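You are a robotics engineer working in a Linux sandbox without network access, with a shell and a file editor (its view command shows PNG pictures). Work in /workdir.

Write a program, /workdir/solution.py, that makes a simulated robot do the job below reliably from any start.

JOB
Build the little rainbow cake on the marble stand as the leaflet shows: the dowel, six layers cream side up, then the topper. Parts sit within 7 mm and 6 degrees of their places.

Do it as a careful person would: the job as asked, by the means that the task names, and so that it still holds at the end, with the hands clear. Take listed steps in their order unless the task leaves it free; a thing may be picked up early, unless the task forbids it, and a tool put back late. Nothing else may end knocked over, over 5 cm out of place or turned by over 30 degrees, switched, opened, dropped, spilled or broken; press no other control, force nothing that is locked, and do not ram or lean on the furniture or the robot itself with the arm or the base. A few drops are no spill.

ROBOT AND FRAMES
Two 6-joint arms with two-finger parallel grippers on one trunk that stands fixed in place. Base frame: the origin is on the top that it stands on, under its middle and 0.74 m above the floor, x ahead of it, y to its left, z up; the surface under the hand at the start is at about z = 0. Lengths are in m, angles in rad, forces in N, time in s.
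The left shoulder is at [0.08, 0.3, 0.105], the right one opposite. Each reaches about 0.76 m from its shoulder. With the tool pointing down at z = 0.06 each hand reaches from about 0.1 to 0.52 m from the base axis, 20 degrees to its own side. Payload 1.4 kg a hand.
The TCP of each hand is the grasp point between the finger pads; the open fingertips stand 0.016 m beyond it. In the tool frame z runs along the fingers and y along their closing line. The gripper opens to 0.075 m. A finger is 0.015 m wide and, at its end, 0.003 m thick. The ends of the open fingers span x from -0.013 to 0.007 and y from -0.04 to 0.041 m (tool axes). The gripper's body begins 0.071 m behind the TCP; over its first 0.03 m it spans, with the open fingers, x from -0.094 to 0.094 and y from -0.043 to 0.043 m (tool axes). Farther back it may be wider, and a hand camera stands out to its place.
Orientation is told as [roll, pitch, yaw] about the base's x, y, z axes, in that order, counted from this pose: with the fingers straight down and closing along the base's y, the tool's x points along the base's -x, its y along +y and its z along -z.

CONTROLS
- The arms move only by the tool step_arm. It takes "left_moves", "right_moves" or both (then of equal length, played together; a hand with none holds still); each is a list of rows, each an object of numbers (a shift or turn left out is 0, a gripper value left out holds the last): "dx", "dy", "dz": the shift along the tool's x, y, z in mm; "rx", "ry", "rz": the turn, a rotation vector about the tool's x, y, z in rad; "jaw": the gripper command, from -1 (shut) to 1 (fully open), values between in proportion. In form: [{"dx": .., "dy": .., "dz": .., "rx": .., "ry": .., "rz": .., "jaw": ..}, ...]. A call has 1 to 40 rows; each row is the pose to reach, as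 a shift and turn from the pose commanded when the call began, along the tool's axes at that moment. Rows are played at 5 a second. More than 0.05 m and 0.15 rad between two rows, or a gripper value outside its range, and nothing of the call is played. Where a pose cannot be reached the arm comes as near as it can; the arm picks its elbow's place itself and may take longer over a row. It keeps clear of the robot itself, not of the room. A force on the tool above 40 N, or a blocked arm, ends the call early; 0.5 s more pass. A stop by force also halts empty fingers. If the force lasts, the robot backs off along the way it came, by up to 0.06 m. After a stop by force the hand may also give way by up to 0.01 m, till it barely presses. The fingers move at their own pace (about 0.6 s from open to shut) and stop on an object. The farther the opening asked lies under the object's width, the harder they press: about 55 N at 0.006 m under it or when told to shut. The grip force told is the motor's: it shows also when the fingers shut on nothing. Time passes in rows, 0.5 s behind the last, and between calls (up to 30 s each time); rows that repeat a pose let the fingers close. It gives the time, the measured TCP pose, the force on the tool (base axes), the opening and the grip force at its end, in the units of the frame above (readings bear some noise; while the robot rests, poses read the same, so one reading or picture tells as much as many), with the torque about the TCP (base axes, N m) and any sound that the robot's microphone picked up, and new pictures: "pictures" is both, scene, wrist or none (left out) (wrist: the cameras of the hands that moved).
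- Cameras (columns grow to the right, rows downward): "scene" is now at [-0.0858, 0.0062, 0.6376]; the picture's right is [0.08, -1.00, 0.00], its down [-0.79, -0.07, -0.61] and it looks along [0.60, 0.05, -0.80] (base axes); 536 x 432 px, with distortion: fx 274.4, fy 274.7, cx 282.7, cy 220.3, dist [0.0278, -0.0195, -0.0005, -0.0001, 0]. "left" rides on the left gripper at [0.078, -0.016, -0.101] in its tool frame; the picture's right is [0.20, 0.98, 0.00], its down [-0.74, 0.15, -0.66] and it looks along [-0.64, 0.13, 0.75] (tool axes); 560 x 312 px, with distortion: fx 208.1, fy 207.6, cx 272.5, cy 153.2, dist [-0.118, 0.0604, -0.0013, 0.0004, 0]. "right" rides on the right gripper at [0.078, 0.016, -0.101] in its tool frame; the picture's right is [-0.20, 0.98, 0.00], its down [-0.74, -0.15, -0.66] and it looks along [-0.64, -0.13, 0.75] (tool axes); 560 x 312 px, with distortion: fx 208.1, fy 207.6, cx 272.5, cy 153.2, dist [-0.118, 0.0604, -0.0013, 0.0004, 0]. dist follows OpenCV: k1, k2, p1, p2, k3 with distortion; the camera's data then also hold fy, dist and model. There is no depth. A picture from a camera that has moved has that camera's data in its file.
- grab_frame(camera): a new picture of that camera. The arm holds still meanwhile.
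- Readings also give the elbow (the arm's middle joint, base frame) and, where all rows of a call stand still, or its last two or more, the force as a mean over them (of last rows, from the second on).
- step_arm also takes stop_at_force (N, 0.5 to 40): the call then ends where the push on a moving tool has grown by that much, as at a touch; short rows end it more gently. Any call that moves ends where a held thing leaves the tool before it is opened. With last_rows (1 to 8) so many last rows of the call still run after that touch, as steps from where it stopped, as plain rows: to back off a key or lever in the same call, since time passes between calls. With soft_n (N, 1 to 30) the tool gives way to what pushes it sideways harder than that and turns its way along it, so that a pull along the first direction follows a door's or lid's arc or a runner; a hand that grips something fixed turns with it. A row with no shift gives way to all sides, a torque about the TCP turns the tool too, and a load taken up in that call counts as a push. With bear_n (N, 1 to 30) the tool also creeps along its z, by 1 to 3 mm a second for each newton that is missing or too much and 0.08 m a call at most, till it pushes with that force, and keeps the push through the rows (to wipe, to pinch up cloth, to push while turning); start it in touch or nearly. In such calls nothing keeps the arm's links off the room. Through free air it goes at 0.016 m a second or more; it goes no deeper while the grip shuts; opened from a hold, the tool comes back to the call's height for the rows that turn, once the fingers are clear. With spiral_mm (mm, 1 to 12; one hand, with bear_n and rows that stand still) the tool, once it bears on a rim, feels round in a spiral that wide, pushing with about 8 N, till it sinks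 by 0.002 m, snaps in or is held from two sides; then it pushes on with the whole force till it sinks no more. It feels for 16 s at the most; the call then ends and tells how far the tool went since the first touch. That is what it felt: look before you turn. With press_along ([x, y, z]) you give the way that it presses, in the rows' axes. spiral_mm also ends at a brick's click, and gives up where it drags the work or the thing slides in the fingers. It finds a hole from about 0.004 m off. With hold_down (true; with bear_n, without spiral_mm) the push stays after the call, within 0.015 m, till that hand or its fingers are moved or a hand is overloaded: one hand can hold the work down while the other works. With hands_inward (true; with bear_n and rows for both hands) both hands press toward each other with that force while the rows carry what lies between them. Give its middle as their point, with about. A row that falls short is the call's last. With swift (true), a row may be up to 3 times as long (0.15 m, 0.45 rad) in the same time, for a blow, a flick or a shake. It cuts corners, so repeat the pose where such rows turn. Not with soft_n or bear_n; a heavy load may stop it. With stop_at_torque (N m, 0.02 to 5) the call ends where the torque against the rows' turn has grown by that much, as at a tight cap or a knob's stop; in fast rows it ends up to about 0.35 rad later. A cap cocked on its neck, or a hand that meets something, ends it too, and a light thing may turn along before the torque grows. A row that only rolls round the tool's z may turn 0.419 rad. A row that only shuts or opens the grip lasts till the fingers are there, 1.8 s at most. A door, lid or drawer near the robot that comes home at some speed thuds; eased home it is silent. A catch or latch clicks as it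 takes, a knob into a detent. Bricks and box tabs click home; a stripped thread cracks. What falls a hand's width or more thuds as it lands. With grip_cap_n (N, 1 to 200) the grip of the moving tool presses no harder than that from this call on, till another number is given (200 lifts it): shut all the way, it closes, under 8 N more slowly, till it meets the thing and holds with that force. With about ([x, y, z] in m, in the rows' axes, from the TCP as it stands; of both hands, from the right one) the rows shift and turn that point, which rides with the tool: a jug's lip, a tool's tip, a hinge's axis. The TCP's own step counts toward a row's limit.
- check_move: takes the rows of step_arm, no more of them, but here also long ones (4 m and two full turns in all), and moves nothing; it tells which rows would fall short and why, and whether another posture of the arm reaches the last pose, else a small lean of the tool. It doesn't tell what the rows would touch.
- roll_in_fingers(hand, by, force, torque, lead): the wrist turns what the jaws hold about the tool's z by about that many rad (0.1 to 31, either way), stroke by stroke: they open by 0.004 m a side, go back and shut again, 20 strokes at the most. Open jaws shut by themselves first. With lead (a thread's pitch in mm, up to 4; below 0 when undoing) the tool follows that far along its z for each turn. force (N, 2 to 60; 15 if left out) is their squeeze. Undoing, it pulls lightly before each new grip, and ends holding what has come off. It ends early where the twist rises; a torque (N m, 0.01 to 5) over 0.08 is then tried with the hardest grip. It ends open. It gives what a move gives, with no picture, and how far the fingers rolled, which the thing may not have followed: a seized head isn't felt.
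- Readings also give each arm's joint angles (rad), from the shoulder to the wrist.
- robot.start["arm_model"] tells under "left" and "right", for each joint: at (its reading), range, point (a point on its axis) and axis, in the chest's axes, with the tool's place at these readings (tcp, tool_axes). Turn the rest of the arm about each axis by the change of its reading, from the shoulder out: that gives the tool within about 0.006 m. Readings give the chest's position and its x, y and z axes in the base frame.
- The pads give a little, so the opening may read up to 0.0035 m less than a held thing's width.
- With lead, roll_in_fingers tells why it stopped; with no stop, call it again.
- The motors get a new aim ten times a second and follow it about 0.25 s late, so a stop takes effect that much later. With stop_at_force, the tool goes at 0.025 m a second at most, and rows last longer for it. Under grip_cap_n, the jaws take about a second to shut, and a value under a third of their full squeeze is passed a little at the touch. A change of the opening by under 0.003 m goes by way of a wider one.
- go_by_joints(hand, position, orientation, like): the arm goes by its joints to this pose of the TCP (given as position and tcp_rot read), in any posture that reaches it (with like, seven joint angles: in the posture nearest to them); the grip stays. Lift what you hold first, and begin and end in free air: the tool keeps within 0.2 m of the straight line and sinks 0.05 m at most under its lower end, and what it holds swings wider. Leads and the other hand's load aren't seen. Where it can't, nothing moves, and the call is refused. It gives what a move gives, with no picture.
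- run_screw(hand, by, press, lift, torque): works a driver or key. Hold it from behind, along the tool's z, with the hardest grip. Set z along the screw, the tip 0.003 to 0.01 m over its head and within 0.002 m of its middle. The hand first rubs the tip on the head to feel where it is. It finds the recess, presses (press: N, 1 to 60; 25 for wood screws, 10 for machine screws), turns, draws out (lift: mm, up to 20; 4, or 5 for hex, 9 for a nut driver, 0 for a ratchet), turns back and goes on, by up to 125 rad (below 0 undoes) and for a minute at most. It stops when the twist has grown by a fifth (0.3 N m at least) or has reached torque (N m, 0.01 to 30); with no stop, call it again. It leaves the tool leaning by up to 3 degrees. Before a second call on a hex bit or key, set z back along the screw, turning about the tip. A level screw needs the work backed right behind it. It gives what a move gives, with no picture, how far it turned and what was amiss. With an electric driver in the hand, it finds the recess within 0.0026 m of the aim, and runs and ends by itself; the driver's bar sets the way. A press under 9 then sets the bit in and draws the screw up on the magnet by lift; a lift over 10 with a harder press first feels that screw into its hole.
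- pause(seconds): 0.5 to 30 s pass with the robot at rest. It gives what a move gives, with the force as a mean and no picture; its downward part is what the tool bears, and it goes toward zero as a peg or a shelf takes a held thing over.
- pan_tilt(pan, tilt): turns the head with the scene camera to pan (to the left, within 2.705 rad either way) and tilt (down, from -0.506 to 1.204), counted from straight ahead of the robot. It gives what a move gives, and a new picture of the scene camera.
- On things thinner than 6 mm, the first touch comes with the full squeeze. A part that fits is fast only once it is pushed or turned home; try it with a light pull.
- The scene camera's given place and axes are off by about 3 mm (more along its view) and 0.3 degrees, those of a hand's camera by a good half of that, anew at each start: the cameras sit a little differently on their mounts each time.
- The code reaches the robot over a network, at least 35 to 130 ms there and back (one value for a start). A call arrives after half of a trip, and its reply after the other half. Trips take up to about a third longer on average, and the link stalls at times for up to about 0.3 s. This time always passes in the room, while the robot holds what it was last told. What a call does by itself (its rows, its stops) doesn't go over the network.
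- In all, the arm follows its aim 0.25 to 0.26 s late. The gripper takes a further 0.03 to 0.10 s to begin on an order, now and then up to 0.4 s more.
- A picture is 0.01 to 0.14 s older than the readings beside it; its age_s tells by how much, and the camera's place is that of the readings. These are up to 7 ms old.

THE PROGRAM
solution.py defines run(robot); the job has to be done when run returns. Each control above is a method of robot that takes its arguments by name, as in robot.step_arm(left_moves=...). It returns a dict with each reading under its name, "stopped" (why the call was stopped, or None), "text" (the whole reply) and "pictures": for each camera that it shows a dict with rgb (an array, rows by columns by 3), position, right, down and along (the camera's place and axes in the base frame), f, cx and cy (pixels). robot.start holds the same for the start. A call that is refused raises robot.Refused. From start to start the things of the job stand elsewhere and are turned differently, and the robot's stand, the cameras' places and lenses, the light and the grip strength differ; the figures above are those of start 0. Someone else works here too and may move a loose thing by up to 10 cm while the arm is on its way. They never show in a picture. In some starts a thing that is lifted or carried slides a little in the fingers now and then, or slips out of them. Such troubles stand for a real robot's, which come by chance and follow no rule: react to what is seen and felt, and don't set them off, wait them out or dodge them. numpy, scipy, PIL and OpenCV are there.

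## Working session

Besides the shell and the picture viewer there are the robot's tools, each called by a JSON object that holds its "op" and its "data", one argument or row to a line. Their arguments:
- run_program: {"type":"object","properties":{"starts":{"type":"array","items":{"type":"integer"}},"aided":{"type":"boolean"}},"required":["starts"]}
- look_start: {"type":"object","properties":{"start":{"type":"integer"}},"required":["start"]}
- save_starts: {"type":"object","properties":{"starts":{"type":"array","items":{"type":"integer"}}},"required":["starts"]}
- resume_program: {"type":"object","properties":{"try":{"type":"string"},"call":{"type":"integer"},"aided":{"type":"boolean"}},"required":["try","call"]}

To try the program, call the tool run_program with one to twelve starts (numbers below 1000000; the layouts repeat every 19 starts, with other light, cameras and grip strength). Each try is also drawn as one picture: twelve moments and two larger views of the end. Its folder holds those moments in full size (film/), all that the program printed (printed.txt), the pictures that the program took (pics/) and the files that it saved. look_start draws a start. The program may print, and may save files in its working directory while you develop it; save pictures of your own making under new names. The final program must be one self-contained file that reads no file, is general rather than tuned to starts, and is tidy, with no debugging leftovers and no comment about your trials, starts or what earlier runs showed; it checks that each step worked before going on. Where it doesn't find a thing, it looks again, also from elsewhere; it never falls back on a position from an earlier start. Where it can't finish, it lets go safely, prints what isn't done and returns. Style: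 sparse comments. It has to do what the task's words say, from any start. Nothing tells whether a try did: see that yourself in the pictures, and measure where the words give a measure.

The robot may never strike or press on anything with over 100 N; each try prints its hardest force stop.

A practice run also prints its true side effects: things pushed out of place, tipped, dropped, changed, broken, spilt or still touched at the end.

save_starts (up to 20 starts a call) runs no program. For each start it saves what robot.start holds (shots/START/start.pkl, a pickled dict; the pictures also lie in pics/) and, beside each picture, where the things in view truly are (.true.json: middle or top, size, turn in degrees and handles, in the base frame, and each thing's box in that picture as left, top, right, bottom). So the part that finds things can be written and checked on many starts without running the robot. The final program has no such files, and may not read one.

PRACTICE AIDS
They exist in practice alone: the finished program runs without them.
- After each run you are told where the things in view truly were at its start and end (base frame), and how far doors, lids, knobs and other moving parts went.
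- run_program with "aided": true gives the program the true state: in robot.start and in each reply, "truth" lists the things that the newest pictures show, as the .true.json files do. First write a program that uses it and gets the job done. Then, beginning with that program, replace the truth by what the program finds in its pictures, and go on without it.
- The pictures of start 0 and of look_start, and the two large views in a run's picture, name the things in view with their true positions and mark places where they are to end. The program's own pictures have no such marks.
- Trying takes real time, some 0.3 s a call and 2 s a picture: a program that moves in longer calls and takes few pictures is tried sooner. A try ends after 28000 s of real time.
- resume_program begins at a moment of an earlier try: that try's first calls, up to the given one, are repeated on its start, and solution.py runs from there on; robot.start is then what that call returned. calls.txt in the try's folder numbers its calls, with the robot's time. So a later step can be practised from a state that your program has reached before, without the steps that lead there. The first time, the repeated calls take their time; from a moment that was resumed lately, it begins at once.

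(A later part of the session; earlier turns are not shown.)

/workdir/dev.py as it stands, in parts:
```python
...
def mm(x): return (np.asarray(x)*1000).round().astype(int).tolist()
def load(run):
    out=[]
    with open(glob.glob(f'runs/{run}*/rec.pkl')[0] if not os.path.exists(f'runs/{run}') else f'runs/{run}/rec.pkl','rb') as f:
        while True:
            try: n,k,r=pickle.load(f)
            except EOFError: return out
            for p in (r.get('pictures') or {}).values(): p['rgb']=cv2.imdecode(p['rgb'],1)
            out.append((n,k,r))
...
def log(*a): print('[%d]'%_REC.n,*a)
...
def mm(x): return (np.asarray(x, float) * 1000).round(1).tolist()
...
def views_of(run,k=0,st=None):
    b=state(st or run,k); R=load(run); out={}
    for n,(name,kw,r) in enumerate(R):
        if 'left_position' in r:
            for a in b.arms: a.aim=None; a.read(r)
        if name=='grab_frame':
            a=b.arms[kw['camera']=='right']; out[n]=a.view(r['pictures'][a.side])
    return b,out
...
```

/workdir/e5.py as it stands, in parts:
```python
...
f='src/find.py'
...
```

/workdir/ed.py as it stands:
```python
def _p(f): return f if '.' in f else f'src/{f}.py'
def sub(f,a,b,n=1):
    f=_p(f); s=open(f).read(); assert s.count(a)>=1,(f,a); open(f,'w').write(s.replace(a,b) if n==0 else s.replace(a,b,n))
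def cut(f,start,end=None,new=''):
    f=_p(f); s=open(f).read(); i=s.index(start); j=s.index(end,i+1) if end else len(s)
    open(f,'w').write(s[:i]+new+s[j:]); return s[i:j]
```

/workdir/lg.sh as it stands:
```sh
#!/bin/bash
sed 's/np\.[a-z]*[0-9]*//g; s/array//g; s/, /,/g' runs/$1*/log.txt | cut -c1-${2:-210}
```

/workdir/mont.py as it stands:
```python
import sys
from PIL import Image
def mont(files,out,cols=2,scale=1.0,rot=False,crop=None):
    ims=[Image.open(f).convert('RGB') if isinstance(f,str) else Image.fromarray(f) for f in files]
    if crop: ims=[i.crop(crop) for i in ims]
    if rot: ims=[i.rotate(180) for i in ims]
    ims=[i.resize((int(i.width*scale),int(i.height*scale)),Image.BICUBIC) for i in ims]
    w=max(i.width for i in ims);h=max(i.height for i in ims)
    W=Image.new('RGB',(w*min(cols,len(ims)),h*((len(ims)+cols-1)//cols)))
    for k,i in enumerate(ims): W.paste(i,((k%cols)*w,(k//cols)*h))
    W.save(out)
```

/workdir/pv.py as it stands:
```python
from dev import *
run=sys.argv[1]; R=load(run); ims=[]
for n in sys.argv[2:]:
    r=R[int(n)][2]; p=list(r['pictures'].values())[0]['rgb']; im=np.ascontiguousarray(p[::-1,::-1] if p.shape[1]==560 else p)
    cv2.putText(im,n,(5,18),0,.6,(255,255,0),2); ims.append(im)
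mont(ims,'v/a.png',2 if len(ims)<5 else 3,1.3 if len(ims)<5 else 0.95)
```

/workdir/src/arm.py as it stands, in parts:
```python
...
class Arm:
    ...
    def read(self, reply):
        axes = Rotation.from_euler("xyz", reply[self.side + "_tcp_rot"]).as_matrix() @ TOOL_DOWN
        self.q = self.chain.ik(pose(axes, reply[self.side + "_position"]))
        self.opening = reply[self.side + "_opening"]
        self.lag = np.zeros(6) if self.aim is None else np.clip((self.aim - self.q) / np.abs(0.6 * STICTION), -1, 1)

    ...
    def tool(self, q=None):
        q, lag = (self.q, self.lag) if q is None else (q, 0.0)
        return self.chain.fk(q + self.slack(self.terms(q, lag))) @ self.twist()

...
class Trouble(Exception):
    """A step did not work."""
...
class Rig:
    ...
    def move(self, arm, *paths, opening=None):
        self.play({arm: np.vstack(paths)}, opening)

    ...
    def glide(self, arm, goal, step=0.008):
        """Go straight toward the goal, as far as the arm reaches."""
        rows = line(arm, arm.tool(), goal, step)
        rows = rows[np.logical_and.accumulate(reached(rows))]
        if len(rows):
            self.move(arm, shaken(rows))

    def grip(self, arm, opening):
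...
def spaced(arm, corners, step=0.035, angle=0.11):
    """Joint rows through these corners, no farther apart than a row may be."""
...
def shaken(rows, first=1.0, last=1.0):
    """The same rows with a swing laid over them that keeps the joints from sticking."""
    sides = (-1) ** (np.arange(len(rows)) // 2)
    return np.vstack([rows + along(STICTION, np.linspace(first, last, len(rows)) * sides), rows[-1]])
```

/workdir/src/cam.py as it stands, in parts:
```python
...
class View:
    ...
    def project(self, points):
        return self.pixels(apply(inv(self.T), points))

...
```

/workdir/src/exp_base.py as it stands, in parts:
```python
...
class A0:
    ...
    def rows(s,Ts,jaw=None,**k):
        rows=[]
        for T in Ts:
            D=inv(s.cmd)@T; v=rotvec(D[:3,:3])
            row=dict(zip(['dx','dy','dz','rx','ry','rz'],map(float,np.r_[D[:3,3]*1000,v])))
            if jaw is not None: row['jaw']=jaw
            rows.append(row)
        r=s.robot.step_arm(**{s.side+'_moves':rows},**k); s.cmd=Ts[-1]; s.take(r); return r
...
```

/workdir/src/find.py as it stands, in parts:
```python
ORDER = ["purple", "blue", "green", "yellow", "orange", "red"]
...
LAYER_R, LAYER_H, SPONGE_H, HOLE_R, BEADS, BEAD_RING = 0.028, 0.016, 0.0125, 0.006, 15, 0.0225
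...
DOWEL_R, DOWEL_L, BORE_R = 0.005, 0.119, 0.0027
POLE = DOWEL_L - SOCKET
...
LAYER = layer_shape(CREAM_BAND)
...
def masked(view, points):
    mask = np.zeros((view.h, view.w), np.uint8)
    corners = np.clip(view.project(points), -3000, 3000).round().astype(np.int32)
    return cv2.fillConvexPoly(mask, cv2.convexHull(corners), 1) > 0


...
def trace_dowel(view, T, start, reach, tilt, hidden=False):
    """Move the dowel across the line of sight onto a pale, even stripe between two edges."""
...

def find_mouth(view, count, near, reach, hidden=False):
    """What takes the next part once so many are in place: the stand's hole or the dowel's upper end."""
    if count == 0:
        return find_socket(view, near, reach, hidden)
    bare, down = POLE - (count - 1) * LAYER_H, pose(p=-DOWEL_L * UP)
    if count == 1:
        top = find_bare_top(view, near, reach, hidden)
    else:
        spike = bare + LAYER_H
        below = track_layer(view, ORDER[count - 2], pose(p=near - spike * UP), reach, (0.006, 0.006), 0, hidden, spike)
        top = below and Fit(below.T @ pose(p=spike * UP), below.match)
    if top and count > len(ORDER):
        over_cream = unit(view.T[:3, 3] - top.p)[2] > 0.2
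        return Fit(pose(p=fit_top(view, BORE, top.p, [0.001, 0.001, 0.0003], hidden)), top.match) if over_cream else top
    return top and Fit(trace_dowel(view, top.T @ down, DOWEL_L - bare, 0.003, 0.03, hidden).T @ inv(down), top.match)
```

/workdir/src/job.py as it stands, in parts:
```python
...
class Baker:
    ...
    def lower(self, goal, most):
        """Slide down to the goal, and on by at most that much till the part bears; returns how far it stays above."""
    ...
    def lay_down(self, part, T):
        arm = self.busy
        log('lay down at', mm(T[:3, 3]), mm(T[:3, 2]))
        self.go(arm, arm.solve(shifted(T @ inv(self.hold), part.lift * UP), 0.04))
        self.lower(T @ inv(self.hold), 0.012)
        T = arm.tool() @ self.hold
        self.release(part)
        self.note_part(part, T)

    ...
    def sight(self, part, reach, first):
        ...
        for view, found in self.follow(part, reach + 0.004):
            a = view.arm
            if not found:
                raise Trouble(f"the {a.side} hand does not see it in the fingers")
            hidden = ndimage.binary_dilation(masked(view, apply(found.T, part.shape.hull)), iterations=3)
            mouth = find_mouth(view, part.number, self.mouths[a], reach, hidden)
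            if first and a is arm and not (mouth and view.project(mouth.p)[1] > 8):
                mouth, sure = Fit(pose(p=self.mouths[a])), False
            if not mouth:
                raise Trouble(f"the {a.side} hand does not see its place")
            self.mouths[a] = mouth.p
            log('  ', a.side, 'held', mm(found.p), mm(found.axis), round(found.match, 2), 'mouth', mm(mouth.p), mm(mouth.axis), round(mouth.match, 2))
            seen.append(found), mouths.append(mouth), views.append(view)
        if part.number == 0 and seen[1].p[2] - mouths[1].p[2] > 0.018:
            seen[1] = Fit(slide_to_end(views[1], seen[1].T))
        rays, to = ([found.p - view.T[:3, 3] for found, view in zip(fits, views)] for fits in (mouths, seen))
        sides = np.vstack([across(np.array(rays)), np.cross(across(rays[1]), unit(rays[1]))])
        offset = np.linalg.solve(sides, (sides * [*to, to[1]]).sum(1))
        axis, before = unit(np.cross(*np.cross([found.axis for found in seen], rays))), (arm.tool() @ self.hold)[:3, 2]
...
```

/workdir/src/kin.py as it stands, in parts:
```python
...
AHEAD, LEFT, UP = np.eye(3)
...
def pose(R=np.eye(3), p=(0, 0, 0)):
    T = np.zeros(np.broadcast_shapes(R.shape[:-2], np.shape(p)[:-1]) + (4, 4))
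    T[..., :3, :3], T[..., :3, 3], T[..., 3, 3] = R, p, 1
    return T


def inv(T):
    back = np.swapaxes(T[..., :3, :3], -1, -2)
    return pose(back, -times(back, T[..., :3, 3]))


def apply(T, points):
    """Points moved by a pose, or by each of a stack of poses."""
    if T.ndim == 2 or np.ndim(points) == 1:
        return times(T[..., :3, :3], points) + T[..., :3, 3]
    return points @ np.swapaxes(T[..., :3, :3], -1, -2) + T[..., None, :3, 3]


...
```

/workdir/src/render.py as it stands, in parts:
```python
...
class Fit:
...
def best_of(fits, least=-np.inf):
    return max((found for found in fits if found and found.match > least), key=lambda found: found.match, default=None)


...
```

{"op": "run_program", "data": {
  "starts": [179,180,181,182,183,184],
  "aided": true
}}

```text
start 179: the program ran to its end; ended at 502 s after 252 calls; force stops 0; side effects: none; picture: runs/041_start179/film.png
truly, at the start (base frame, m): marble cake stand middle [0.395, -0.053, 0.025], turned 173.0 degrees; cake dowel middle [0.451, -0.205, 0.074], turned -89.0 degrees; purple sponge layer middle [0.364, 0.126, 0.017], turned 31.0 degrees; blue sponge layer middle [0.613, -0.24, 0.008], turned -142.0 degrees; green sponge layer middle [0.418, 0.262, 0.017], turned -83.0 degrees; yellow sponge layer middle [0.443, -0.354, 0.016], turned 54.0 degrees; orange sponge layer middle [0.212, 0.173, 0.017], turned 153.0 degrees; red sponge layer middle [0.182, -0.033, 0.016], turned 171.0 degrees; rainbow topper middle [0.313, -0.211, 0.039], turned -53.0 degrees; pink sponge layer middle [0.352, -0.306, 0.016], turned -89.0 degrees; dowel rest middle [0.451, -0.235, 0.023], turned -89.0 degrees; brown sponge layer middle [0.257, -0.308, 0.016],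 turned -89.0 degrees; tea towel middle [0.285, 0.447, 0.021], its own corners [[0.403, 0.466, 0.001], [0.276, 0.52, 0.001], [0.217, 0.379, 0.001], [0.244, 0.337, 0.0]], 22% lying open; rainbow cake leaflet middle [0.624, 0.236, 0.133], turned -90.0 degrees; grey backdrop board middle [0.338, -0.036, 0.004], turned -89.0 degrees
truly, at the end (base frame, m): marble cake stand middle [0.395, -0.053, 0.025], turned 173.0 degrees; purple sponge layer middle [0.395, -0.053, 0.05], turned 10.0 degrees; blue sponge layer middle [0.395, -0.053, 0.066], turned -160.0 degrees; green sponge layer middle [0.396, -0.053, 0.082], turned -140.0 degrees; yellow sponge layer middle [0.397, -0.053, 0.098], turned 54.0 degrees; orange sponge layer middle [0.397, -0.053, 0.114], turned 116.0 degrees; red sponge layer middle [0.398, -0.053, 0.13], turned -162.0 degrees; rainbow topper middle [0.396, -0.053, 0.148], turned -57.0 degrees; tea towel middle [0.283, 0.446, 0.02], its own corners [[0.403, 0.466, 0.001], [0.276, 0.52, 0.001], [0.216, 0.379, 0.001], [0.244, 0.337, 0.0]], 22% lying open; brown sponge layer middle [0.257, -0.308, 0.016], turned -89.0 degrees; pink sponge layer middle [0.352, -0.306, 0.016], turned -89.0 degrees; dowel rest middle [0.451, -0.236, 0.023], turned -89.0 degrees; rainbow cake leaflet middle [0.624, 0.236, 0.133], turned -90.0 degrees; grey backdrop board middle [0.338, -0.036, 0.004], turned -89.0 degrees
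dowel: test home
green: the left hand does not see its place
orange: a move fell short
orange: test home
topper: test home
The cake is built.

start 180: the program ran to its end; ended at 783 s after 239 calls; force stops 0; side effects: none; picture: runs/041_start180/film.png
truly, at the start (base frame, m): marble cake stand middle [0.284, -0.048, 0.025], turned 15.0 degrees; cake dowel middle [0.442, -0.243, 0.074], turned -90.0 degrees; purple sponge layer middle [0.24, 0.23, 0.016], turned -178.0 degrees; blue sponge layer middle [0.156, -0.229, 0.013], turned -161.0 degrees; green sponge layer middle [0.354, 0.23, 0.016], turned 51.0 degrees; yellow sponge layer middle [0.328, -0.242, 0.016], turned 116.0 degrees; orange sponge layer middle [0.222, 0.128, 0.016], turned 158.0 degrees; red sponge layer middle [0.462, -0.031, 0.016], turned -97.0 degrees; rainbow topper middle [0.54, -0.098, 0.023], turned -58.0 degrees; dowel rest middle [0.442, -0.272, 0.023], turned -91.0 degrees; pink sponge layer middle [0.341, -0.341, 0.016], turned -91.0 degrees; brown sponge layer middle [0.246, -0.341, 0.016], turned -91.0 degrees; tea towel middle [0.286, 0.447, 0.022], its own corners [[0.403, 0.466, 0.001], [0.276, 0.52, 0.001], [0.218, 0.379, 0.001], [0.245, 0.336, 0.001]], 22% lying open; rainbow cake leaflet middle [0.634, 0.254, 0.133], turned -90.0 degrees; grey backdrop board middle [0.333, -0.071, 0.004], turned -91.0 degrees
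truly, at the end (base frame, m): marble cake stand middle [0.284, -0.048, 0.025], turned 15.0 degrees; cake dowel middle [0.284, -0.048, 0.078], turned -57.0 degrees; purple sponge layer middle [0.284, -0.048, 0.05], turned 82.0 degrees; blue sponge layer middle [0.246, -0.183, 0.036], turned -120.0 degrees; green sponge layer middle [0.354, 0.23, 0.016], turned 51.0 degrees; yellow sponge layer middle [0.328, -0.242, 0.016], turned 116.0 degrees; orange sponge layer middle [0.222, 0.128, 0.016], turned 158.0 degrees; red sponge layer middle [0.462, -0.031, 0.016], turned -97.0 degrees; rainbow topper middle [0.54, -0.098, 0.023], turned -58.0 degrees; tea towel middle [0.286, 0.447, 0.022], its own corners [[0.403, 0.466, 0.001], [0.276, 0.52, 0.001], [0.218, 0.379, 0.001], [0.245, 0.336, 0.001]], 22% lying open; brown sponge layer middle [0.246, -0.341, 0.016], turned -91.0 degrees; pink sponge layer middle [0.341, -0.341, 0.016], turned -91.0 degrees; dowel rest middle [0.443, -0.276, 0.023], turned -91.0 degrees; grey backdrop board middle [0.334, -0.071, 0.004], turned -91.0 degrees; rainbow cake leaflet middle [0.634, 0.254, 0.133], turned -90.0 degrees
dowel: the left hand does not see its place
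purple: test home
blue: refused: row 1 steps farther than a row can; nothing moved
blue: the right hand does not see its place
blue: the right hand does not see its place
blue: the right hand does not see its place
blue: the right hand does not see its place
blue: the right hand does not see its place
blue: the right hand does not see its place
Not put in place: blue, green, yellow, orange, red, topper

start 181: the program ran to its end; ended at 509 s after 237 calls; force stops 0; side effects: none; picture: runs/041_start181/film.png
truly, at the start (base frame, m): marble cake stand middle [0.187, -0.119, 0.025], turned -1.0 degrees; cake dowel middle [0.451, -0.15, 0.074], turned -90.0 degrees; purple sponge layer middle [0.225, 0.287, 0.017], turned -164.0 degrees; blue sponge layer middle [0.323, -0.126, 0.016], turned 89.0 degrees; green sponge layer middle [0.444, 0.172, 0.017], turned -32.0 degrees; yellow sponge layer middle [0.466, 0.004, 0.016], turned 91.0 degrees; orange sponge layer middle [0.206, 0.071, 0.016], turned -71.0 degrees; red sponge layer middle [0.351, 0.034, 0.016], turned 103.0 degrees; rainbow topper middle [0.516, -0.129, 0.023], turned -151.0 degrees; pink sponge layer middle [0.351, -0.25, 0.016], turned -90.0 degrees; dowel rest middle [0.451, -0.18, 0.023], turned -90.0 degrees; brown sponge layer middle [0.256, -0.25, 0.016], turned -90.0 degrees; rainbow cake leaflet middle [0.628, 0.247, 0.133], turned -89.0 degrees; tea towel middle [0.285, 0.497, 0.021], its own corners [[0.403, 0.516, 0.001], [0.276, 0.57, 0.001], [0.217, 0.429, 0.001], [0.245, 0.386, 0.0]], 22% lying open; grey backdrop board middle [0.341, 0.02, 0.004], turned -90.0 degrees
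truly, at the end (base frame, m): marble cake stand middle [0.187, -0.119, 0.025], turned -1.0 degrees; purple sponge layer middle [0.187, -0.119, 0.05], turned 67.0 degrees; blue sponge layer middle [0.188, -0.119, 0.066], turned 105.0 degrees; green sponge layer middle [0.189, -0.118, 0.082], turned -87.0 degrees; yellow sponge layer middle [0.189, -0.118, 0.098], turned 57.0 degrees; orange sponge layer middle [0.189, -0.117, 0.114], turned -67.0 degrees; red sponge layer middle [0.189, -0.117, 0.13], turned 65.0 degrees; rainbow topper middle [0.19, -0.117, 0.147], turned -125.0 degrees; tea towel middle [0.285, 0.497, 0.021], its own corners [[0.403, 0.516, 0.001], [0.276, 0.57, 0.001], [0.217, 0.429, 0.001], [0.245, 0.386, 0.0]], 22% lying open; brown sponge layer middle [0.256, -0.25, 0.016], turned -90.0 degrees; pink sponge layer middle [0.351, -0.25, 0.016], turned -90.0 degrees; dowel rest middle [0.452, -0.182, 0.023], turned -91.0 degrees; rainbow cake leaflet middle [0.628, 0.247, 0.133], turned -89.0 degrees; grey backdrop board middle [0.341, 0.02, 0.004], turned -90.0 degrees
dowel: the left hand does not see its place
orange: the hands' cameras disagree on where it is
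red: test home
topper: the left hand does not see its place
The cake is built.

start 182: the program ran to its end; ended at 593 s after 264 calls; force stops 0; side effects: none; picture: runs/041_start182/film.png
truly, at the start (base frame, m): marble cake stand middle [0.237, -0.067, 0.025], turned 117.0 degrees; cake dowel middle [0.4, -0.215, 0.074], turned -90.0 degrees; purple sponge layer middle [0.218, 0.237, 0.016], turned 23.0 degrees; blue sponge layer middle [0.501, -0.09, 0.008], turned -104.0 degrees; green sponge layer middle [0.351, 0.211, 0.016], turned -48.0 degrees; yellow sponge layer middle [0.409, 0.025, 0.016], turned -121.0 degrees; orange sponge layer middle [0.354, 0.117, 0.016], turned -159.0 degrees; red sponge layer middle [0.188, 0.107, 0.016], turned 131.0 degrees; rainbow topper middle [0.495, -0.288, 0.02], turned -39.0 degrees; dowel rest middle [0.4, -0.245, 0.023], turned -90.0 degrees; pink sponge layer middle [0.3, -0.315, 0.016], turned -90.0 degrees; rainbow cake leaflet middle [0.575, 0.217, 0.133], turned -92.0 degrees; brown sponge layer middle [0.205, -0.315, 0.016], turned -90.0 degrees; tea towel middle [0.236, 0.447, 0.022], its own corners [[0.353, 0.466, 0.001], [0.226, 0.52, 0.001], [0.168, 0.379, 0.001], [0.195, 0.337, 0.001]], 22% lying open; grey backdrop board middle [0.289, -0.045, 0.004], turned -90.0 degrees
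truly, at the end (base frame, m): marble cake stand middle [0.237, -0.067, 0.025], turned 117.0 degrees; purple sponge layer middle [0.237, -0.067, 0.05], turned -81.0 degrees; blue sponge layer middle [0.237, -0.067, 0.066], turned -77.0 degrees; green sponge layer middle [0.237, -0.067, 0.082], turned -115.0 degrees; yellow sponge layer middle [0.238, -0.067, 0.098], turned -145.0 degrees; orange sponge layer middle [0.239, -0.066, 0.114], turned 171.0 degrees; red sponge layer middle [0.24, -0.066, 0.13], turned 124.0 degrees; rainbow topper middle [0.238, -0.067, 0.147], turned -67.0 degrees; tea towel middle [0.236, 0.447, 0.022], its own corners [[0.353, 0.466, 0.001], [0.226, 0.52, 0.001], [0.168, 0.379, 0.001], [0.195, 0.337, 0.001]], 22% lying open; pink sponge layer middle [0.3, -0.315, 0.016], turned -90.0 degrees; brown sponge layer middle [0.205, -0.315, 0.016], turned -90.0 degrees; dowel rest middle [0.4, -0.244, 0.023], turned -90.0 degrees; rainbow cake leaflet middle [0.575, 0.217, 0.133], turned -92.0 degrees; grey backdrop board middle [0.289, -0.045, 0.004], turned -90.0 degrees
yellow: test home
topper: test home
The cake is built.

start 183: the program ran to its end; ended at 547 s after 257 calls; force stops 0; side effects: none; picture: runs/041_start183/film.png
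truly, at the start (base frame, m): marble cake stand middle [0.369, -0.033, 0.025], turned 170.0 degrees; cake dowel middle [0.401, -0.2, 0.074], turned -90.0 degrees; purple sponge layer middle [0.169, 0.108, 0.017], turned 4.0 degrees; blue sponge layer middle [0.278, -0.172, 0.016], turned 37.0 degrees; green sponge layer middle [0.415, 0.125, 0.017], turned 67.0 degrees; yellow sponge layer middle [0.144, -0.061, 0.016], turned 173.0 degrees; orange sponge layer middle [0.311, 0.233, 0.017], turned 67.0 degrees; red sponge layer middle [0.189, 0.202, 0.017], turned 84.0 degrees; rainbow topper middle [0.486, -0.2, 0.023], turned 34.0 degrees; dowel rest middle [0.401, -0.23, 0.023], turned -90.0 degrees; pink sponge layer middle [0.301, -0.3, 0.016], turned -90.0 degrees; rainbow cake leaflet middle [0.577, 0.233, 0.133], turned -92.0 degrees; brown sponge layer middle [0.206, -0.3, 0.016], turned -90.0 degrees; tea towel middle [0.235, 0.447, 0.021], its own corners [[0.353, 0.466, 0.001], [0.226, 0.52, 0.001], [0.168, 0.379, 0.001], [0.195, 0.336, 0.0]], 22% lying open; grey backdrop board middle [0.291, -0.03, 0.004], turned -90.0 degrees
truly, at the end (base frame, m): marble cake stand middle [0.369, -0.033, 0.025], turned 170.0 degrees; purple sponge layer middle [0.369, -0.033, 0.05], turned -35.0 degrees; blue sponge layer middle [0.368, -0.032, 0.066], turned 46.0 degrees; green sponge layer middle [0.368, -0.032, 0.082], turned 46.0 degrees; yellow sponge layer middle [0.368, -0.032, 0.098], turned -148.0 degrees; orange sponge layer middle [0.367, -0.032, 0.114], turned 36.0 degrees; red sponge layer middle [0.368, -0.032, 0.13], turned 28.0 degrees; rainbow topper middle [0.368, -0.031, 0.148], turned -144.0 degrees; tea towel middle [0.233, 0.446, 0.021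], its own corners [[0.353, 0.466, 0.001], [0.226, 0.52, 0.001], [0.167, 0.379, 0.001], [0.195, 0.336, 0.0]], 22% lying open; pink sponge layer middle [0.301, -0.3, 0.016], turned -90.0 degrees; brown sponge layer middle [0.206, -0.3, 0.016], turned -90.0 degrees; dowel rest middle [0.402, -0.233, 0.023], turned -90.0 degrees; rainbow cake leaflet middle [0.577, 0.233, 0.133], turned -92.0 degrees; grey backdrop board middle [0.291, -0.03, 0.004], turned -90.0 degrees
dowel: test home
purple: the left hand does not see its place
yellow: test home
topper: test home
The cake is built.

start 184: the program ran to its end; ended at 472 s after 238 calls; force stops 0; side effects: none; picture: runs/041_start184/film.png
truly, at the start (base frame, m): marble cake stand middle [0.351, -0.038, 0.025], turned -84.0 degrees; cake dowel middle [0.401, -0.2, 0.074], turned -90.0 degrees; purple sponge layer middle [0.192, 0.226, 0.017], turned 136.0 degrees; blue sponge layer middle [0.517, -0.209, 0.008], turned -87.0 degrees; green sponge layer middle [0.387, 0.142, 0.017], turned -2.0 degrees; yellow sponge layer middle [0.159, -0.202, 0.016], turned -132.0 degrees; orange sponge layer middle [0.183, -0.072, 0.016], turned 79.0 degrees; red sponge layer middle [0.228, 0.107, 0.017], turned 179.0 degrees; rainbow topper middle [0.313, -0.171, 0.039], turned 30.0 degrees; dowel rest middle [0.401, -0.23, 0.023], turned -90.0 degrees; pink sponge layer middle [0.301, -0.3, 0.016], turned -90.0 degrees; rainbow cake leaflet middle [0.573, 0.216, 0.133], turned -87.0 degrees; brown sponge layer middle [0.206, -0.3, 0.016], turned -90.0 degrees; tea towel middle [0.235, 0.447, 0.021], its own corners [[0.353, 0.466, 0.001], [0.226, 0.52, 0.001], [0.167, 0.379, 0.001], [0.195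, 0.336, 0.0]], 22% lying open; grey backdrop board middle [0.291, -0.03, 0.004], turned -90.0 degrees
truly, at the end (base frame, m): marble cake stand middle [0.351, -0.038, 0.025], turned -84.0 degrees; purple sponge layer middle [0.35, -0.038, 0.05], turned 75.0 degrees; blue sponge layer middle [0.35, -0.038, 0.066], turned -61.0 degrees; green sponge layer middle [0.35, -0.038, 0.082], turned -25.0 degrees; yellow sponge layer middle [0.351, -0.037, 0.098], turned -42.0 degrees; orange sponge layer middle [0.35, -0.036, 0.114], turned 99.0 degrees; red sponge layer middle [0.349, -0.037, 0.13], turned -156.0 degrees; rainbow topper middle [0.349, -0.036, 0.148], turned 55.0 degrees; tea towel middle [0.233, 0.446, 0.02], its own corners [[0.353, 0.466, 0.001], [0.226, 0.52, 0.001], [0.166, 0.379, 0.001], [0.195, 0.336, 0.0]], 22% lying open; pink sponge layer middle [0.301, -0.3, 0.016], turned -90.0 degrees; brown sponge layer middle [0.206, -0.3, 0.016], turned -90.0 degrees; dowel rest middle [0.401, -0.23, 0.023], turned -90.0 degrees; rainbow cake leaflet middle [0.573, 0.216, 0.133], turned -87.0 degrees; grey backdrop board middle [0.291, -0.03, 0.004], turned -90.0 degrees
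dowel: test home
yellow: the right hand does not see its place
orange: test home
The cake is built.
```

```bash
cd /workdir && ./lg.sh 041_start180 200 | sed -n '/TROUBLE purple/,$p' | grep -v CHECKPOINT | head -90
```

```text
[69 139s] TROUBLE purple test home ('TRUE',[284,-48,50],0,82.0) 
[74 150s] stock ([332.5,-67.5,4.0],(0.56)) [606.3,257.5,134.5] ([280.0,-45.0,42.0],(0.9))
[74 150s] new place of purple [284.6,-45.6,42.1]
[74 150s] viewpoint left 133 [0.0,0.22,0.36,-0.5,0.18] room 65.2 cos -0.26
[76 156s] confirm left [0.7,-2.6,4.1] ('TRUE',[284,-48,50],0,82.0)
[76 156s] viewpoint right 137 [0.0,0.22,0.48,-0.5,0.05] room 65.2 cos -0.26
[78 160s] confirm right [-1.7,-5.8,1.9] ('TRUE',[284,-48,50],0,82.0)
[82 168s] choose blue right 3.0 lean -0.47 width [75.0,56.0] q [ 0.4497 -0.0351  2.3816  1.0685  1.5251  0.2934]
[84 173s] spot [-0.4,-0.4,-0.7] ([155.8,-226.7,5.1],[-177.9,-11.3,984.0],0.0) was [157.7,-225.0,5.0] ('TRUE',[156,-229,13],11,-161.0)
[84 173s] choose blue right 2.24 lean -0.47 width [75.0,56.0] q [ 0.3629 -0.0817  2.4191  1.0591  1.4847  0.3541]
[86 182s] at grasp [154.8,-226.2,4.3] [-109.8,-7.0,993.9] 0.88 off [1.8,-0.0,1.0] lag [-1.2,-7.1,0.6,1.7,-1.5,-1.7] ('TRUE',[156,-229,13],11,-161.0)
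[87 184s] opening 54.4 ('TRUE',[156,-229,13],11,-161.0)
[88 186s] SHIFT 2 [12.2,-74.4,0.0]
[88 186s] seat cost 6.39 layover 3.05
[88 186s] lay down at [220.0,0.0,8.0] [0.0,0.0,1000.0]
[88 186s] way right 32 lack 1.1
[90 199s] lowered [0.3,-0.6,40.3] beyond 5.0
[92 200s] REFUSED step_arm row 1 steps farther than a row can; nothing moved
[92 200s] TROUBLE blue refused: row 1 steps farther than a row can; nothing moved ('TRUE',[178,25,16],180,128.0) 
[96 212s] stock ([335.0,-67.5,4.0],(0.57)) [606.3,257.5,134.5] ([280.0,-45.0,42.0],(0.88))
[96 212s] viewpoint left 134 [0.0,0.22,0.36,-0.5,0.18] room 65.2 cos -0.29
[98 218s] confirm left False ('TRUE',[178,25,16],180,128.0)
[104 227s] stock ([335.0,-67.5,4.0],(0.57)) [606.3,257.5,134.5] ([280.0,-45.0,42.0],(0.88))
[104 227s]    guesses [(854,[-0.0,0.0,-1000.0]),(848,[286.8,-496.7,-819.2]),(847,[286.8,496.7,-819.2])]
[104 227s] search blue ([176.6,27.4,26.0],[-84.7,26.0,-996.1]) ('TRUE',[178,25,16],180,128.0)
[104 227s] choose blue left 13.31 lean -2.98 width [75.0,56.0] q [1.0997 0.2367 1.941  0.912  1.5944 0.4353]
[106 260s]    guesses [(828,[-84.7,26.0,-996.1]),(822,[-0.0,0.0,-1000.0]),(779,[496.7,286.8,-819.2])]
[106 260s] spot [-0.8,-2.3,-2.3] ([180.7,26.5,23.0],[-15.3,28.2,-999.5],(0.77)) was [176.6,27.4,26.0] ('TRUE',[178,25,16],180,128.0)
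[106 260s] choose blue left 12.64 lean -2.98 width [75.0,56.0] q [1.1151 0.2078 1.969  0.8781 1.6672 0.5225]
[108 298s] at grasp [182.9,25.1,21.4] [-49.2,24.4,-998.5] 0.69 off [-0.3,0.9,2.4] lag [0.2,0.2,-0.8,1.2,-0.2,1.2] ('TRUE',[178,25,16],180,128.0)
[109 300s] opening 53.8 ('TRUE',[178,24,16],180,128.0)
[110 302s] seat cost inf layover 13.28
[110 302s] lay down at [260.0,220.0,24.0] [-0.0,0.0,-1000.0]
[112 334s] lowered [-3.2,0.7,-3.2] beyond 5.0
[113 336s] lowered [-1.4,1.4,-3.5] beyond 12.0
[115 339s] choose blue right 11.27 lean -2.36 width [75.0,56.0] q [ 1.1066  0.7619  1.3495  0.3845  1.1018 -0.5847]
[118 380s]    guesses [(688,[0.0,573.6,-819.2]),(673,[-286.8,496.7,-819.2]),(658,[0.0,1000.0,0.0])]
[118 380s] spot [0.0,-0.0,0.0] ([280.8,179.6,39.3],[-7.6,37.8,-999.3],(0.85)) was [258.5,221.5,20.5] ('TRUE',[283,171,16],180,122.0)
[118 380s] choose blue right 11.43 lean -2.25 width [75.0,56.0] q [1.3156 0.596  1.5978 0.2465 2.2232 0.657 ]
[120 415s]    guesses [(257,[-0.0,0.0,-1000.0]),(257,[-7.6,37.8,-999.3]),(230,[0.0,0.0,1000.0])]
[120 415s] spot [0.0,0.0,0.0] ([303.6,155.1,39.1],[-10.2,20.3,-999.7],(0.65)) was [280.8,179.6,39.3] ('TRUE',[294,153,16],180,122.0)
[120 415s] choose blue right 8.85 lean -2.25 width [75.0,56.0] q [1.2053 0.475  1.812  0.0188 2.0021 0.3675]
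[122 446s]    guesses [(413,[-10.2,20.3,-999.7]),(400,[-0.0,0.0,-1000.0]),(320,[573.6,0.0,819.2])]
[122 446s] spot [0.0,0.0,0.0] ([305.0,156.5,35.6],[-2.7,29.0,-999.6],(0.66)) was [303.6,155.1,39.1] ('TRUE',[294,153,16],180,122.0)
[122 446s] choose blue right 8.81 lean -2.36 width [75.0,56.0] q [1.218  0.5715 1.5998 0.3058 2.0874 0.579 ]
[124 484s] at grasp [300.4,156.4,37.2] [-321.1,-91.9,-942.6] 0.74 off [5.7,1.7,-4.4] lag [-1.6,3.4,-6.9,5.6,-2.1,2.3] ('TRUE',[294,153,16],180,122.0)
[126 490s] at grasp [300.1,156.5,37.2] [-317.9,-90.6,-943.8] 0.76 off [1.8,-0.7,0.5] lag [-1.4,-0.6,-2.6,3.4,-2.0,-0.9] ('TRUE',[294,153,16],180,122.0)
[127 492s] opening 54.9 ('TRUE',[294,153,16],180,122.0)
[128 494s] seat cost inf layover 9.67
[128 494s] lay down at [233.1,-176.0,35.8] [866.0,-500.0,0.0]
[130 520s] lowered [0.8,-0.3,6.5] beyond 5.0
[132 523s] choose blue right 1.19 lean 0.99 width [75.0,56.0] q [0.133  0.2613 2.0666 1.1505 1.1431 0.4346]
[132 523s] way right 34 lack 6.2
[134 533s]    guesses [(290,[878.8,-475.0,45.7]),(286,[866.0,-500.0,0.0]),(199,[-866.0,500.0,0.0])]
[134 533s] spot [2.8,0.0,-1.7] ([235.2,-173.5,33.8],[881.8,-470.5,-32.0],(0.76)) was [234.1,-176.4,42.4] ('TRUE',[243,-180,36],90,-118.0)
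[134 533s] choose blue right 1.19 lean 1.1 width [75.0,56.0] q [0.0979 0.2154 2.1629 1.0311 1.0579 0.385 ]
[136 541s] at grasp [234.7,-173.1,38.2] [872.3,-488.2,29.1] 0.7 off [3.2,2.7,-4.1] lag [-0.1,-0.9,-6.4,4.9,-2.9,-1.0] ('TRUE',[243,-180,36],90,-118.0)
[138 547s] at grasp [235.1,-173.5,38.1] [870.0,-491.0,45.4] 0.73 off [0.3,-1.0,-0.3] lag [-2.7,-4.0,0.5,1.8,-3.3,-4.4] ('TRUE',[243,-180,36],90,-118.0)
[139 549s] opening 53.5 ('TRUE',[244,-179,36],90,-118.0)
[140 550s] seat cost 1.58 layover inf
[140 550s] viewpoint left 205 [0.2,0.19,0.48,0.5,0.05] room 42.3 cos -0.37
[143 559s]    right held [273.3,-52.3,164.4] [14.9,-40.1,999.1] 0.88 mouth [280.0,-45.0,137.5] [0.0,0.0,1000.0] 0.0
[144 559s]    left held [283.8,-55.9,162.5] [9.6,-12.3,999.9] 0.92 mouth [284.5,-47.5,138.5] [-4.2,18.1,999.8] 0.88
[144 559s]    resid -0.9
[144 559s] offset [-5.2,-3.9,27.2] miss [-0.7,-0.8] axis [24.6,-4.7] mouth [278.5,-48.4,138.1] ('TRUE',[278,-52,172],0,-62.0) ('TRUE',[284,-48,78],0,-57.0)
[146 565s] TROUBLE blue the right hand does not see its place ('TRUE',[283,-51,151],1,-62.0) 
[152 577s] stock ([335.0,-67.5,4.0],(0.59)) [606.3,257.5,134.5] ([280.0,-45.0,42.0],(0.88))
[152 577s] seat cost 1.42 layover inf
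[152 577s] viewpoint left 205 [0.0,0.19,0.48,0.5,0.05] room 41.8 cos -0.39
[155 587s]    right held [283.3,-51.4,173.2] [-21.7,-39.9,999.0] 0.87 mouth [280.0,-45.0,137.5] [0.0,0.0,1000.0] 0.0
[156 587s]    left held [292.3,-52.1,170.0] [10.9,-4.7,999.9] 0.93 mouth [285.7,-45.8,137.6] [6.2,22.0,999.7] 0.89
[156 587s]    resid 1.2
[156 587s] offset [5.0,-4.0,33.7] miss [10.3,0.9] axis [13.9,7.4] mouth [278.4,-47.4,138.2] ('TRUE',[286,-49,180],1,-75.0) ('TRUE',[284,-48,78],0,-57.0)
[158 593s] TROUBLE blue the right hand does not see its place ('TRUE',[280,-48,154],1,-75.0) 
[164 604s] stock ([335.0,-67.5,4.0],(0.59)) [606.3,257.5,134.5] ([280.0,-45.0,42.0],(0.88))
[164 604s] seat cost 1.19 layover 8.24
[164 604s] lay down at [236.0,-173.1,36.0] [500.0,-866.0,0.0]
[166 614s] lowered [-0.1,-1.5,5.5] beyond 5.0
[168 617s] choose blue right 1.4 lean 0.99 width [75.0,56.0] q [0.0148 0.1216 2.2508 1.0632 1.0969 0.9586]
[170 618s]    guesses [(287,[481.4,-876.3,-16.4]),(285,[500.0,-866.0,0.0]),(202,[-500.0,866.0,0.0])]
[170 618s] spot [0.6,-0.1,0.3] ([234.7,-173.4,33.4],[476.3,-875.3,-83.9],(0.77)) was [236.2,-174.3,41.7] ('TRUE',[242,-184,36],90,-150.0)
[170 618s] choose blue right 1.45 lean 1.1 width [75.0,56.0] q [-0.006   0.0146  2.3825  0.9005  1.0625  0.9461]
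[172 626s] at grasp [235.8,-173.7,34.7] [483.9,-875.1,7.9] 0.73 off [0.9,-0.5,-2.2] lag [-3.6,-1.9,-3.1,3.1,-4.4,-6.0] ('TRUE',[242,-184,36],90,-150.0)
[173 628s] opening 55.3 ('TRUE',[242,-183,36],90,-150.0)
[174 630s] seat cost 1.58 layover inf
[174 630s] viewpoint left 205 [0.2,0.19,0.48,0.5,0.05] room 41.9 cos -0.37
[177 640s]    right held [274.4,-45.2,167.6] [-4.3,-32.9,999.5] 0.83 mouth [280.0,-45.0,137.5] [0.0,0.0,1000.0] 0.0
[178 640s]    left held [284.2,-55.0,164.9] [-18.6,-36.1,999.2] 0.93 mouth [285.5,-46.3,138.1] [-5.7,18.3,999.8] 0.88
[178 640s]    resid -0.2
[178 640s] offset [-7.0,-3.0,30.8] miss [-1.9,0.7] axis [-1.5,-27.0] mouth [281.3,-42.2,137.0] ('TRUE',[277,-52,174],3,-76.0) ('TRUE',[284,-48,78],0,-57.0)
```

```bash
cd /workdir && ./lg.sh 041_start179 330 | grep -B12 -A3 'TROUBLE orange a move'; for s in 179 181 182 183 184; do ./lg.sh 041_start$s 150 | grep -E 'SHIFT|PLAN'; done
```

```text
[151 296s]    in line left (0.4,-55.2,-13.7,(0.81))
[152 300s] lowered [0.9,-0.2,0.8] beyond 5.0
[155 303s] confirm left [0.7,-0.1,0.5] ('TRUE',[397,-53,98],0,55.0)
[155 303s] CHECKPOINT
[155 303s] choose orange right 0.7 lean 0.68 width [75.0,56.0] q [ 1.2608  0.4732  1.7303  0.2313  1.5274 -0.1567]
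[157 308s] spot [0.0,-0.0,0.0] ([219.4,179.7,9.4],[-1.5,-17.6,999.8],0.0) was [218.8,172.2,8.1] ('TRUE',[213,173,17],0,153.0)
[157 308s] choose orange right 0.03 lean 0.68 width [75.0,56.0] q [ 1.2636  0.4968  1.6887  0.2501  1.5233 -0.1619]
[159 316s] at grasp [219.3,180.6,10.2] [22.1,18.8,999.6] 0.8 off [-1.2,1.2,2.0] lag [-0.5,3.9,-7.7,-1.1,-2.0,1.8] ('TRUE',[213,173,17],0,153.0)
[160 318s] opening 53.4 ('TRUE',[214,172,17],0,153.0)
[161 320s] seat cost 0.0 layover inf
[161 320s] viewpoint left 557 [-0.8,0.22,0.36,0.5,0.05] room 38.5 cos -0.51
[162 321s] NOTE step_arm None ['left hand out of reach,approached as far as the arm can: row 1 (row 1: the arm would meet the other arm; short by 0.011 m and 0.0 rad)']
[162 321s] TROUBLE orange a move fell short ('TRUE',[213,172,35],1,153.0) 
[162 321s] CHECKPOINT
[163 322s] NOTE step_arm None ['right hand out of reach,approached as far as the arm can: row 1 (row 1: the arm would meet the other arm; short by 0.004 m and 0.035 rad)']
[170 337s] stock ([345.0,-32.5,4.0],(0.48)) [606.3,235.0,134.5] ([402.5,-55.0,42.0],(0.76))
[3 2s] PLAN {0,5,7} {3}
[108 209s] SHIFT 3 [-29.2,-36.9,0.0]
[3 2s] PLAN {6} {0,5,7}
[21 45s] SHIFT 0 [49.5,35.8,0.0]
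[136 285s] SHIFT 5 [39.8,1.9,0.0]
[204 443s] SHIFT 7 [56.3,53.0,0.0]
[3 2s] PLAN {4,7} {0,3}
[21 45s] SHIFT 0 [-26.8,10.9,0.0]
[100 205s] SHIFT 3 [-18.3,17.2,0.0]
[3 2s] PLAN {0,4,7} {1}
[54 111s] SHIFT 1 [-74.0,-21.0,0.0]
[3 2s] PLAN {0,5} {4,7}
[122 244s] SHIFT 4 [-44.5,-57.4,0.0]
[214 431s] SHIFT 7 [-0.5,28.9,0.0]
```

```bash
cd /workdir && python3 pv.py 041_start180 143 144 146 158
```

```text
(no output)
```

View /workdir/v/a.png

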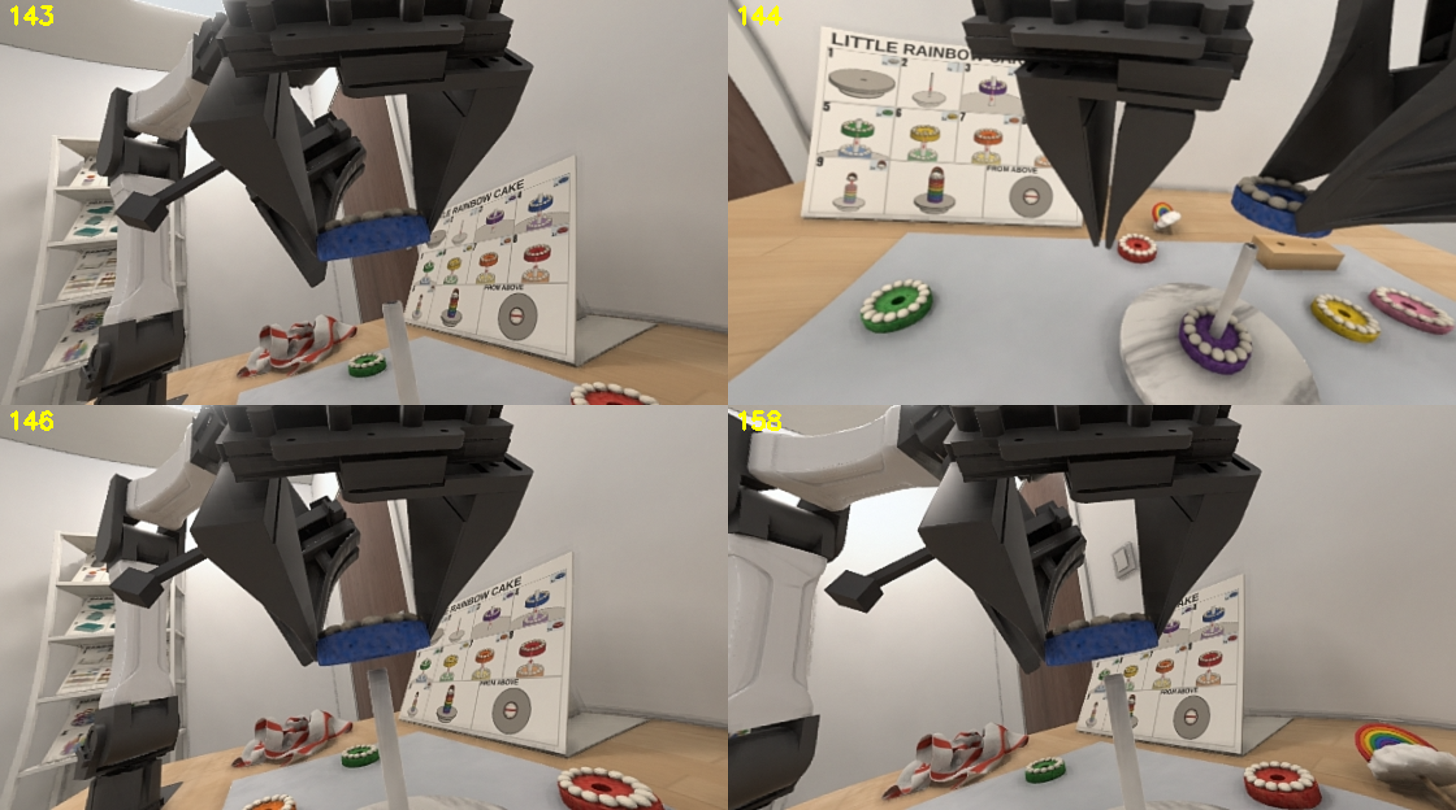

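```bash
cd /workdir && cat > t116.py <<'E'
from dev import *
import re
for run in ['041_start180','039_start174','041_start179','041_start184']:
    L=open(f'runs/{run}/log.txt').read()
    files=sorted(glob.glob(f'runs/{run}/state_*.pkl'),key=lambda f:float(f.split('state_')[1][:-4]))
    ts=[float(f.split('state_')[1][:-4]) for f in files]
    for n,t,name,side in re.findall(r'\[(\d+) (\d+)s\] TROUBLE (\w+) the (\w+) hand does not see its place',L):
        if name not in ORDER: continue
        k=int(np.argmin(np.abs(np.array(ts)-float(t))))
        b,V=views_of(run,k); v=V[int(n)]; near=b.mouths[v.arm]; count=b.placed
        bare=POLE-(count-1)*LAYER_H
        hidden=ndimage.binary_dilation(masked(v,apply(b.busy.tool(v.q)@b.hold,LAYER.hull)),iterations=3) if v.arm is b.busy else False
        out=[]
        for reach in (0.015,0.03):
            s=trace_dowel(v,pose(p=near-DOWEL_L*UP),DOWEL_L-bare,reach,0.05,hidden)
            out.append((mm(apply(s.T,DOWEL_L*UP)-near),round(float(s.match),2)))
        print(run,n,name,side,v.arm is b.busy,'foot px',v.project(near-bare*UP).round(),out)
E
python3 t116.py
```

```text
041_start180 146 blue right True foot px [250. -26.] [([2.6, -1.1, -0.0], 0.65), ([2.6, -1.1, -0.0], 0.65)]
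041_start180 158 blue right True foot px [244. -29.] [([2.7, -2.0, -0.0], 0.45), ([2.7, -2.0, -0.0], 0.45)]
041_start180 180 blue right True foot px [247. -27.] [([2.2, -0.9, -0.0], 0.57), ([2.2, -0.9, -0.0], 0.57)]
041_start180 192 blue right True foot px [241. -36.] [([2.5, -3.9, -0.0], 0.54), ([2.5, -3.9, -0.0], 0.54)]
041_start180 214 blue right True foot px [247. -40.] [([3.1, -1.3, -0.0], 0.63), ([3.1, -1.3, -0.0], 0.63)]
041_start180 226 blue right True foot px [243. -39.] [([3.3, -0.8, -0.0], 0.68), ([3.3, -0.8, -0.0], 0.68)]
039_start174 180 green left True foot px [301.  -9.] [([0.7, 0.5, -0.0], 0.7), ([0.7, 0.5, -0.0], 0.71)]
039_start174 196 green left True foot px [302. -10.] [([0.2, 0.2, -0.0], 0.79), ([0.2, 0.2, -0.0], 0.8)]
041_start179 115 green left True foot px [287.  26.] [([7.4, 7.7, -0.0], -0.08), ([7.4, 7.7, -0.0], -0.08)]
041_start184 127 yellow right False foot px [394.  78.] [([0.2, -0.2, -0.0], -0.34), ([20.5, -16.7, -0.0], 0.1)]
```

```bash
cd /workdir && cat > t117.py <<'E'
from dev import *
R=load('041_start180')
for n,(name,k,r) in enumerate(R):
    if 111<n<123 and name!='grab_frame':
        T={t['name']:t for t in r.get('truth') or []}
        d=T.get('blue sponge layer')
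        print(n,name,list(k)[0],round(r.get('t',0),1), d and (mm(d['centre']),d.get('tilt'),d.get('yaw')),mm(r['left_position']),mm(r['right_position']))
E
python3 t117.py
cat > t118.py <<'E'
from ed import *
sub('find','''def find_mouth(view, count''','''def trace_pole(view, top, bare, reach, hidden):
    """Move the pose of the dowel's upper end sideways onto the stripe of its bare length."""
    found = trace_dowel(view, top @ pose(p=-DOWEL_L * UP), DOWEL_L - bare, reach, 0.03, hidden)
    return Fit(found.T @ pose(p=DOWEL_L * UP), found.match)


def find_mouth(view, count''')
sub('find','''    bare, down = POLE - (count - 1) * LAYER_H, pose(p=-DOWEL_L * UP)
''','''    bare = POLE - (count - 1) * LAYER_H
''')
sub('find','''Fit(trace_dowel(view, top.T @ down, DOWEL_L - bare, 0.003, 0.03, hidden).T @ inv(down), top.match)''','''Fit(trace_pole(view, top.T, bare, 0.003, hidden).T, top.match)''')
sub('job','''            if not mouth:
                raise Trouble(f"the {a.side} hand does not see its place")
''','''            if not mouth and a is arm and part.depth > 0.04:
                mouth = best_of([trace_pole(view, pose(p=self.mouths[a]), part.depth, 0.015, hidden)], 0.3)
            if not mouth:
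                raise Trouble(f"the {a.side} hand does not see its place")
''')
sub('job','''        self.lower(T @ inv(self.hold), 0.012)
        T = arm.tool() @ self.hold
''','''        if self.lower(T @ inv(self.hold), 0.012) > 0.024:
            raise Trouble("something is in the way where it was to be laid down")
        T = arm.tool() @ self.hold
''')
sub('arm','''            self.move(arm, shaken(rows))
''','''            self.move(arm, spaced(arm, [arm.aim, rows[0]])[:-1], shaken(rows))
''')
E
python3 t118.py; cat runs/0[234]*/log.txt | grep -A2 'lay down' | grep lowered | sed 's/.*, \(.*\)\] beyond.*/\1/' | sort -n | tail -12 | tr '\n' ' '
```

```text
112 step_arm left_moves 333.8 ([251.0, 222.0, 17.0], 179, 121.0) [250.9, 227.0, 27.9] [284.1, -412.3, 190.6]
113 step_arm left_moves 335.8 ([251.0, 222.0, 16.0], 179, 121.0) [252.1, 227.5, 27.5] [284.1, -412.3, 190.6]
114 step_arm left_moves 337.1 ([251.0, 222.0, 16.0], 180, 121.0) [253.3, 226.9, 24.5] [284.1, -412.3, 190.6]
115 step_arm left_moves 339.1 ([251.0, 222.0, 16.0], 180, 121.0) [248.9, 232.0, 79.3] [284.2, -412.3, 190.7]
116 step_arm left_moves 372.3 ([251.0, 222.0, 16.0], 180, 121.0) [280.6, 405.3, 176.1] [284.7, -412.5, 190.7]
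117 step_arm right_moves 380.3 ([280.0, 175.0, 16.0], 180, 122.0) [280.8, 405.4, 177.3] [272.6, 181.5, 59.9]
119 step_arm right_moves 414.7 ([294.0, 153.0, 16.0], 180, 122.0) [281.3, 406.1, 180.1] [229.5, 162.8, 67.7]
121 step_arm right_moves 446.3 ([294.0, 153.0, 16.0], 180, 122.0) [281.5, 406.2, 181.8] [260.1, 127.6, 66.5]
5.2 5.3 5.5 5.5 5.7 6.5 6.7 11.3 12.4 13.3 15.0 40.3 
```

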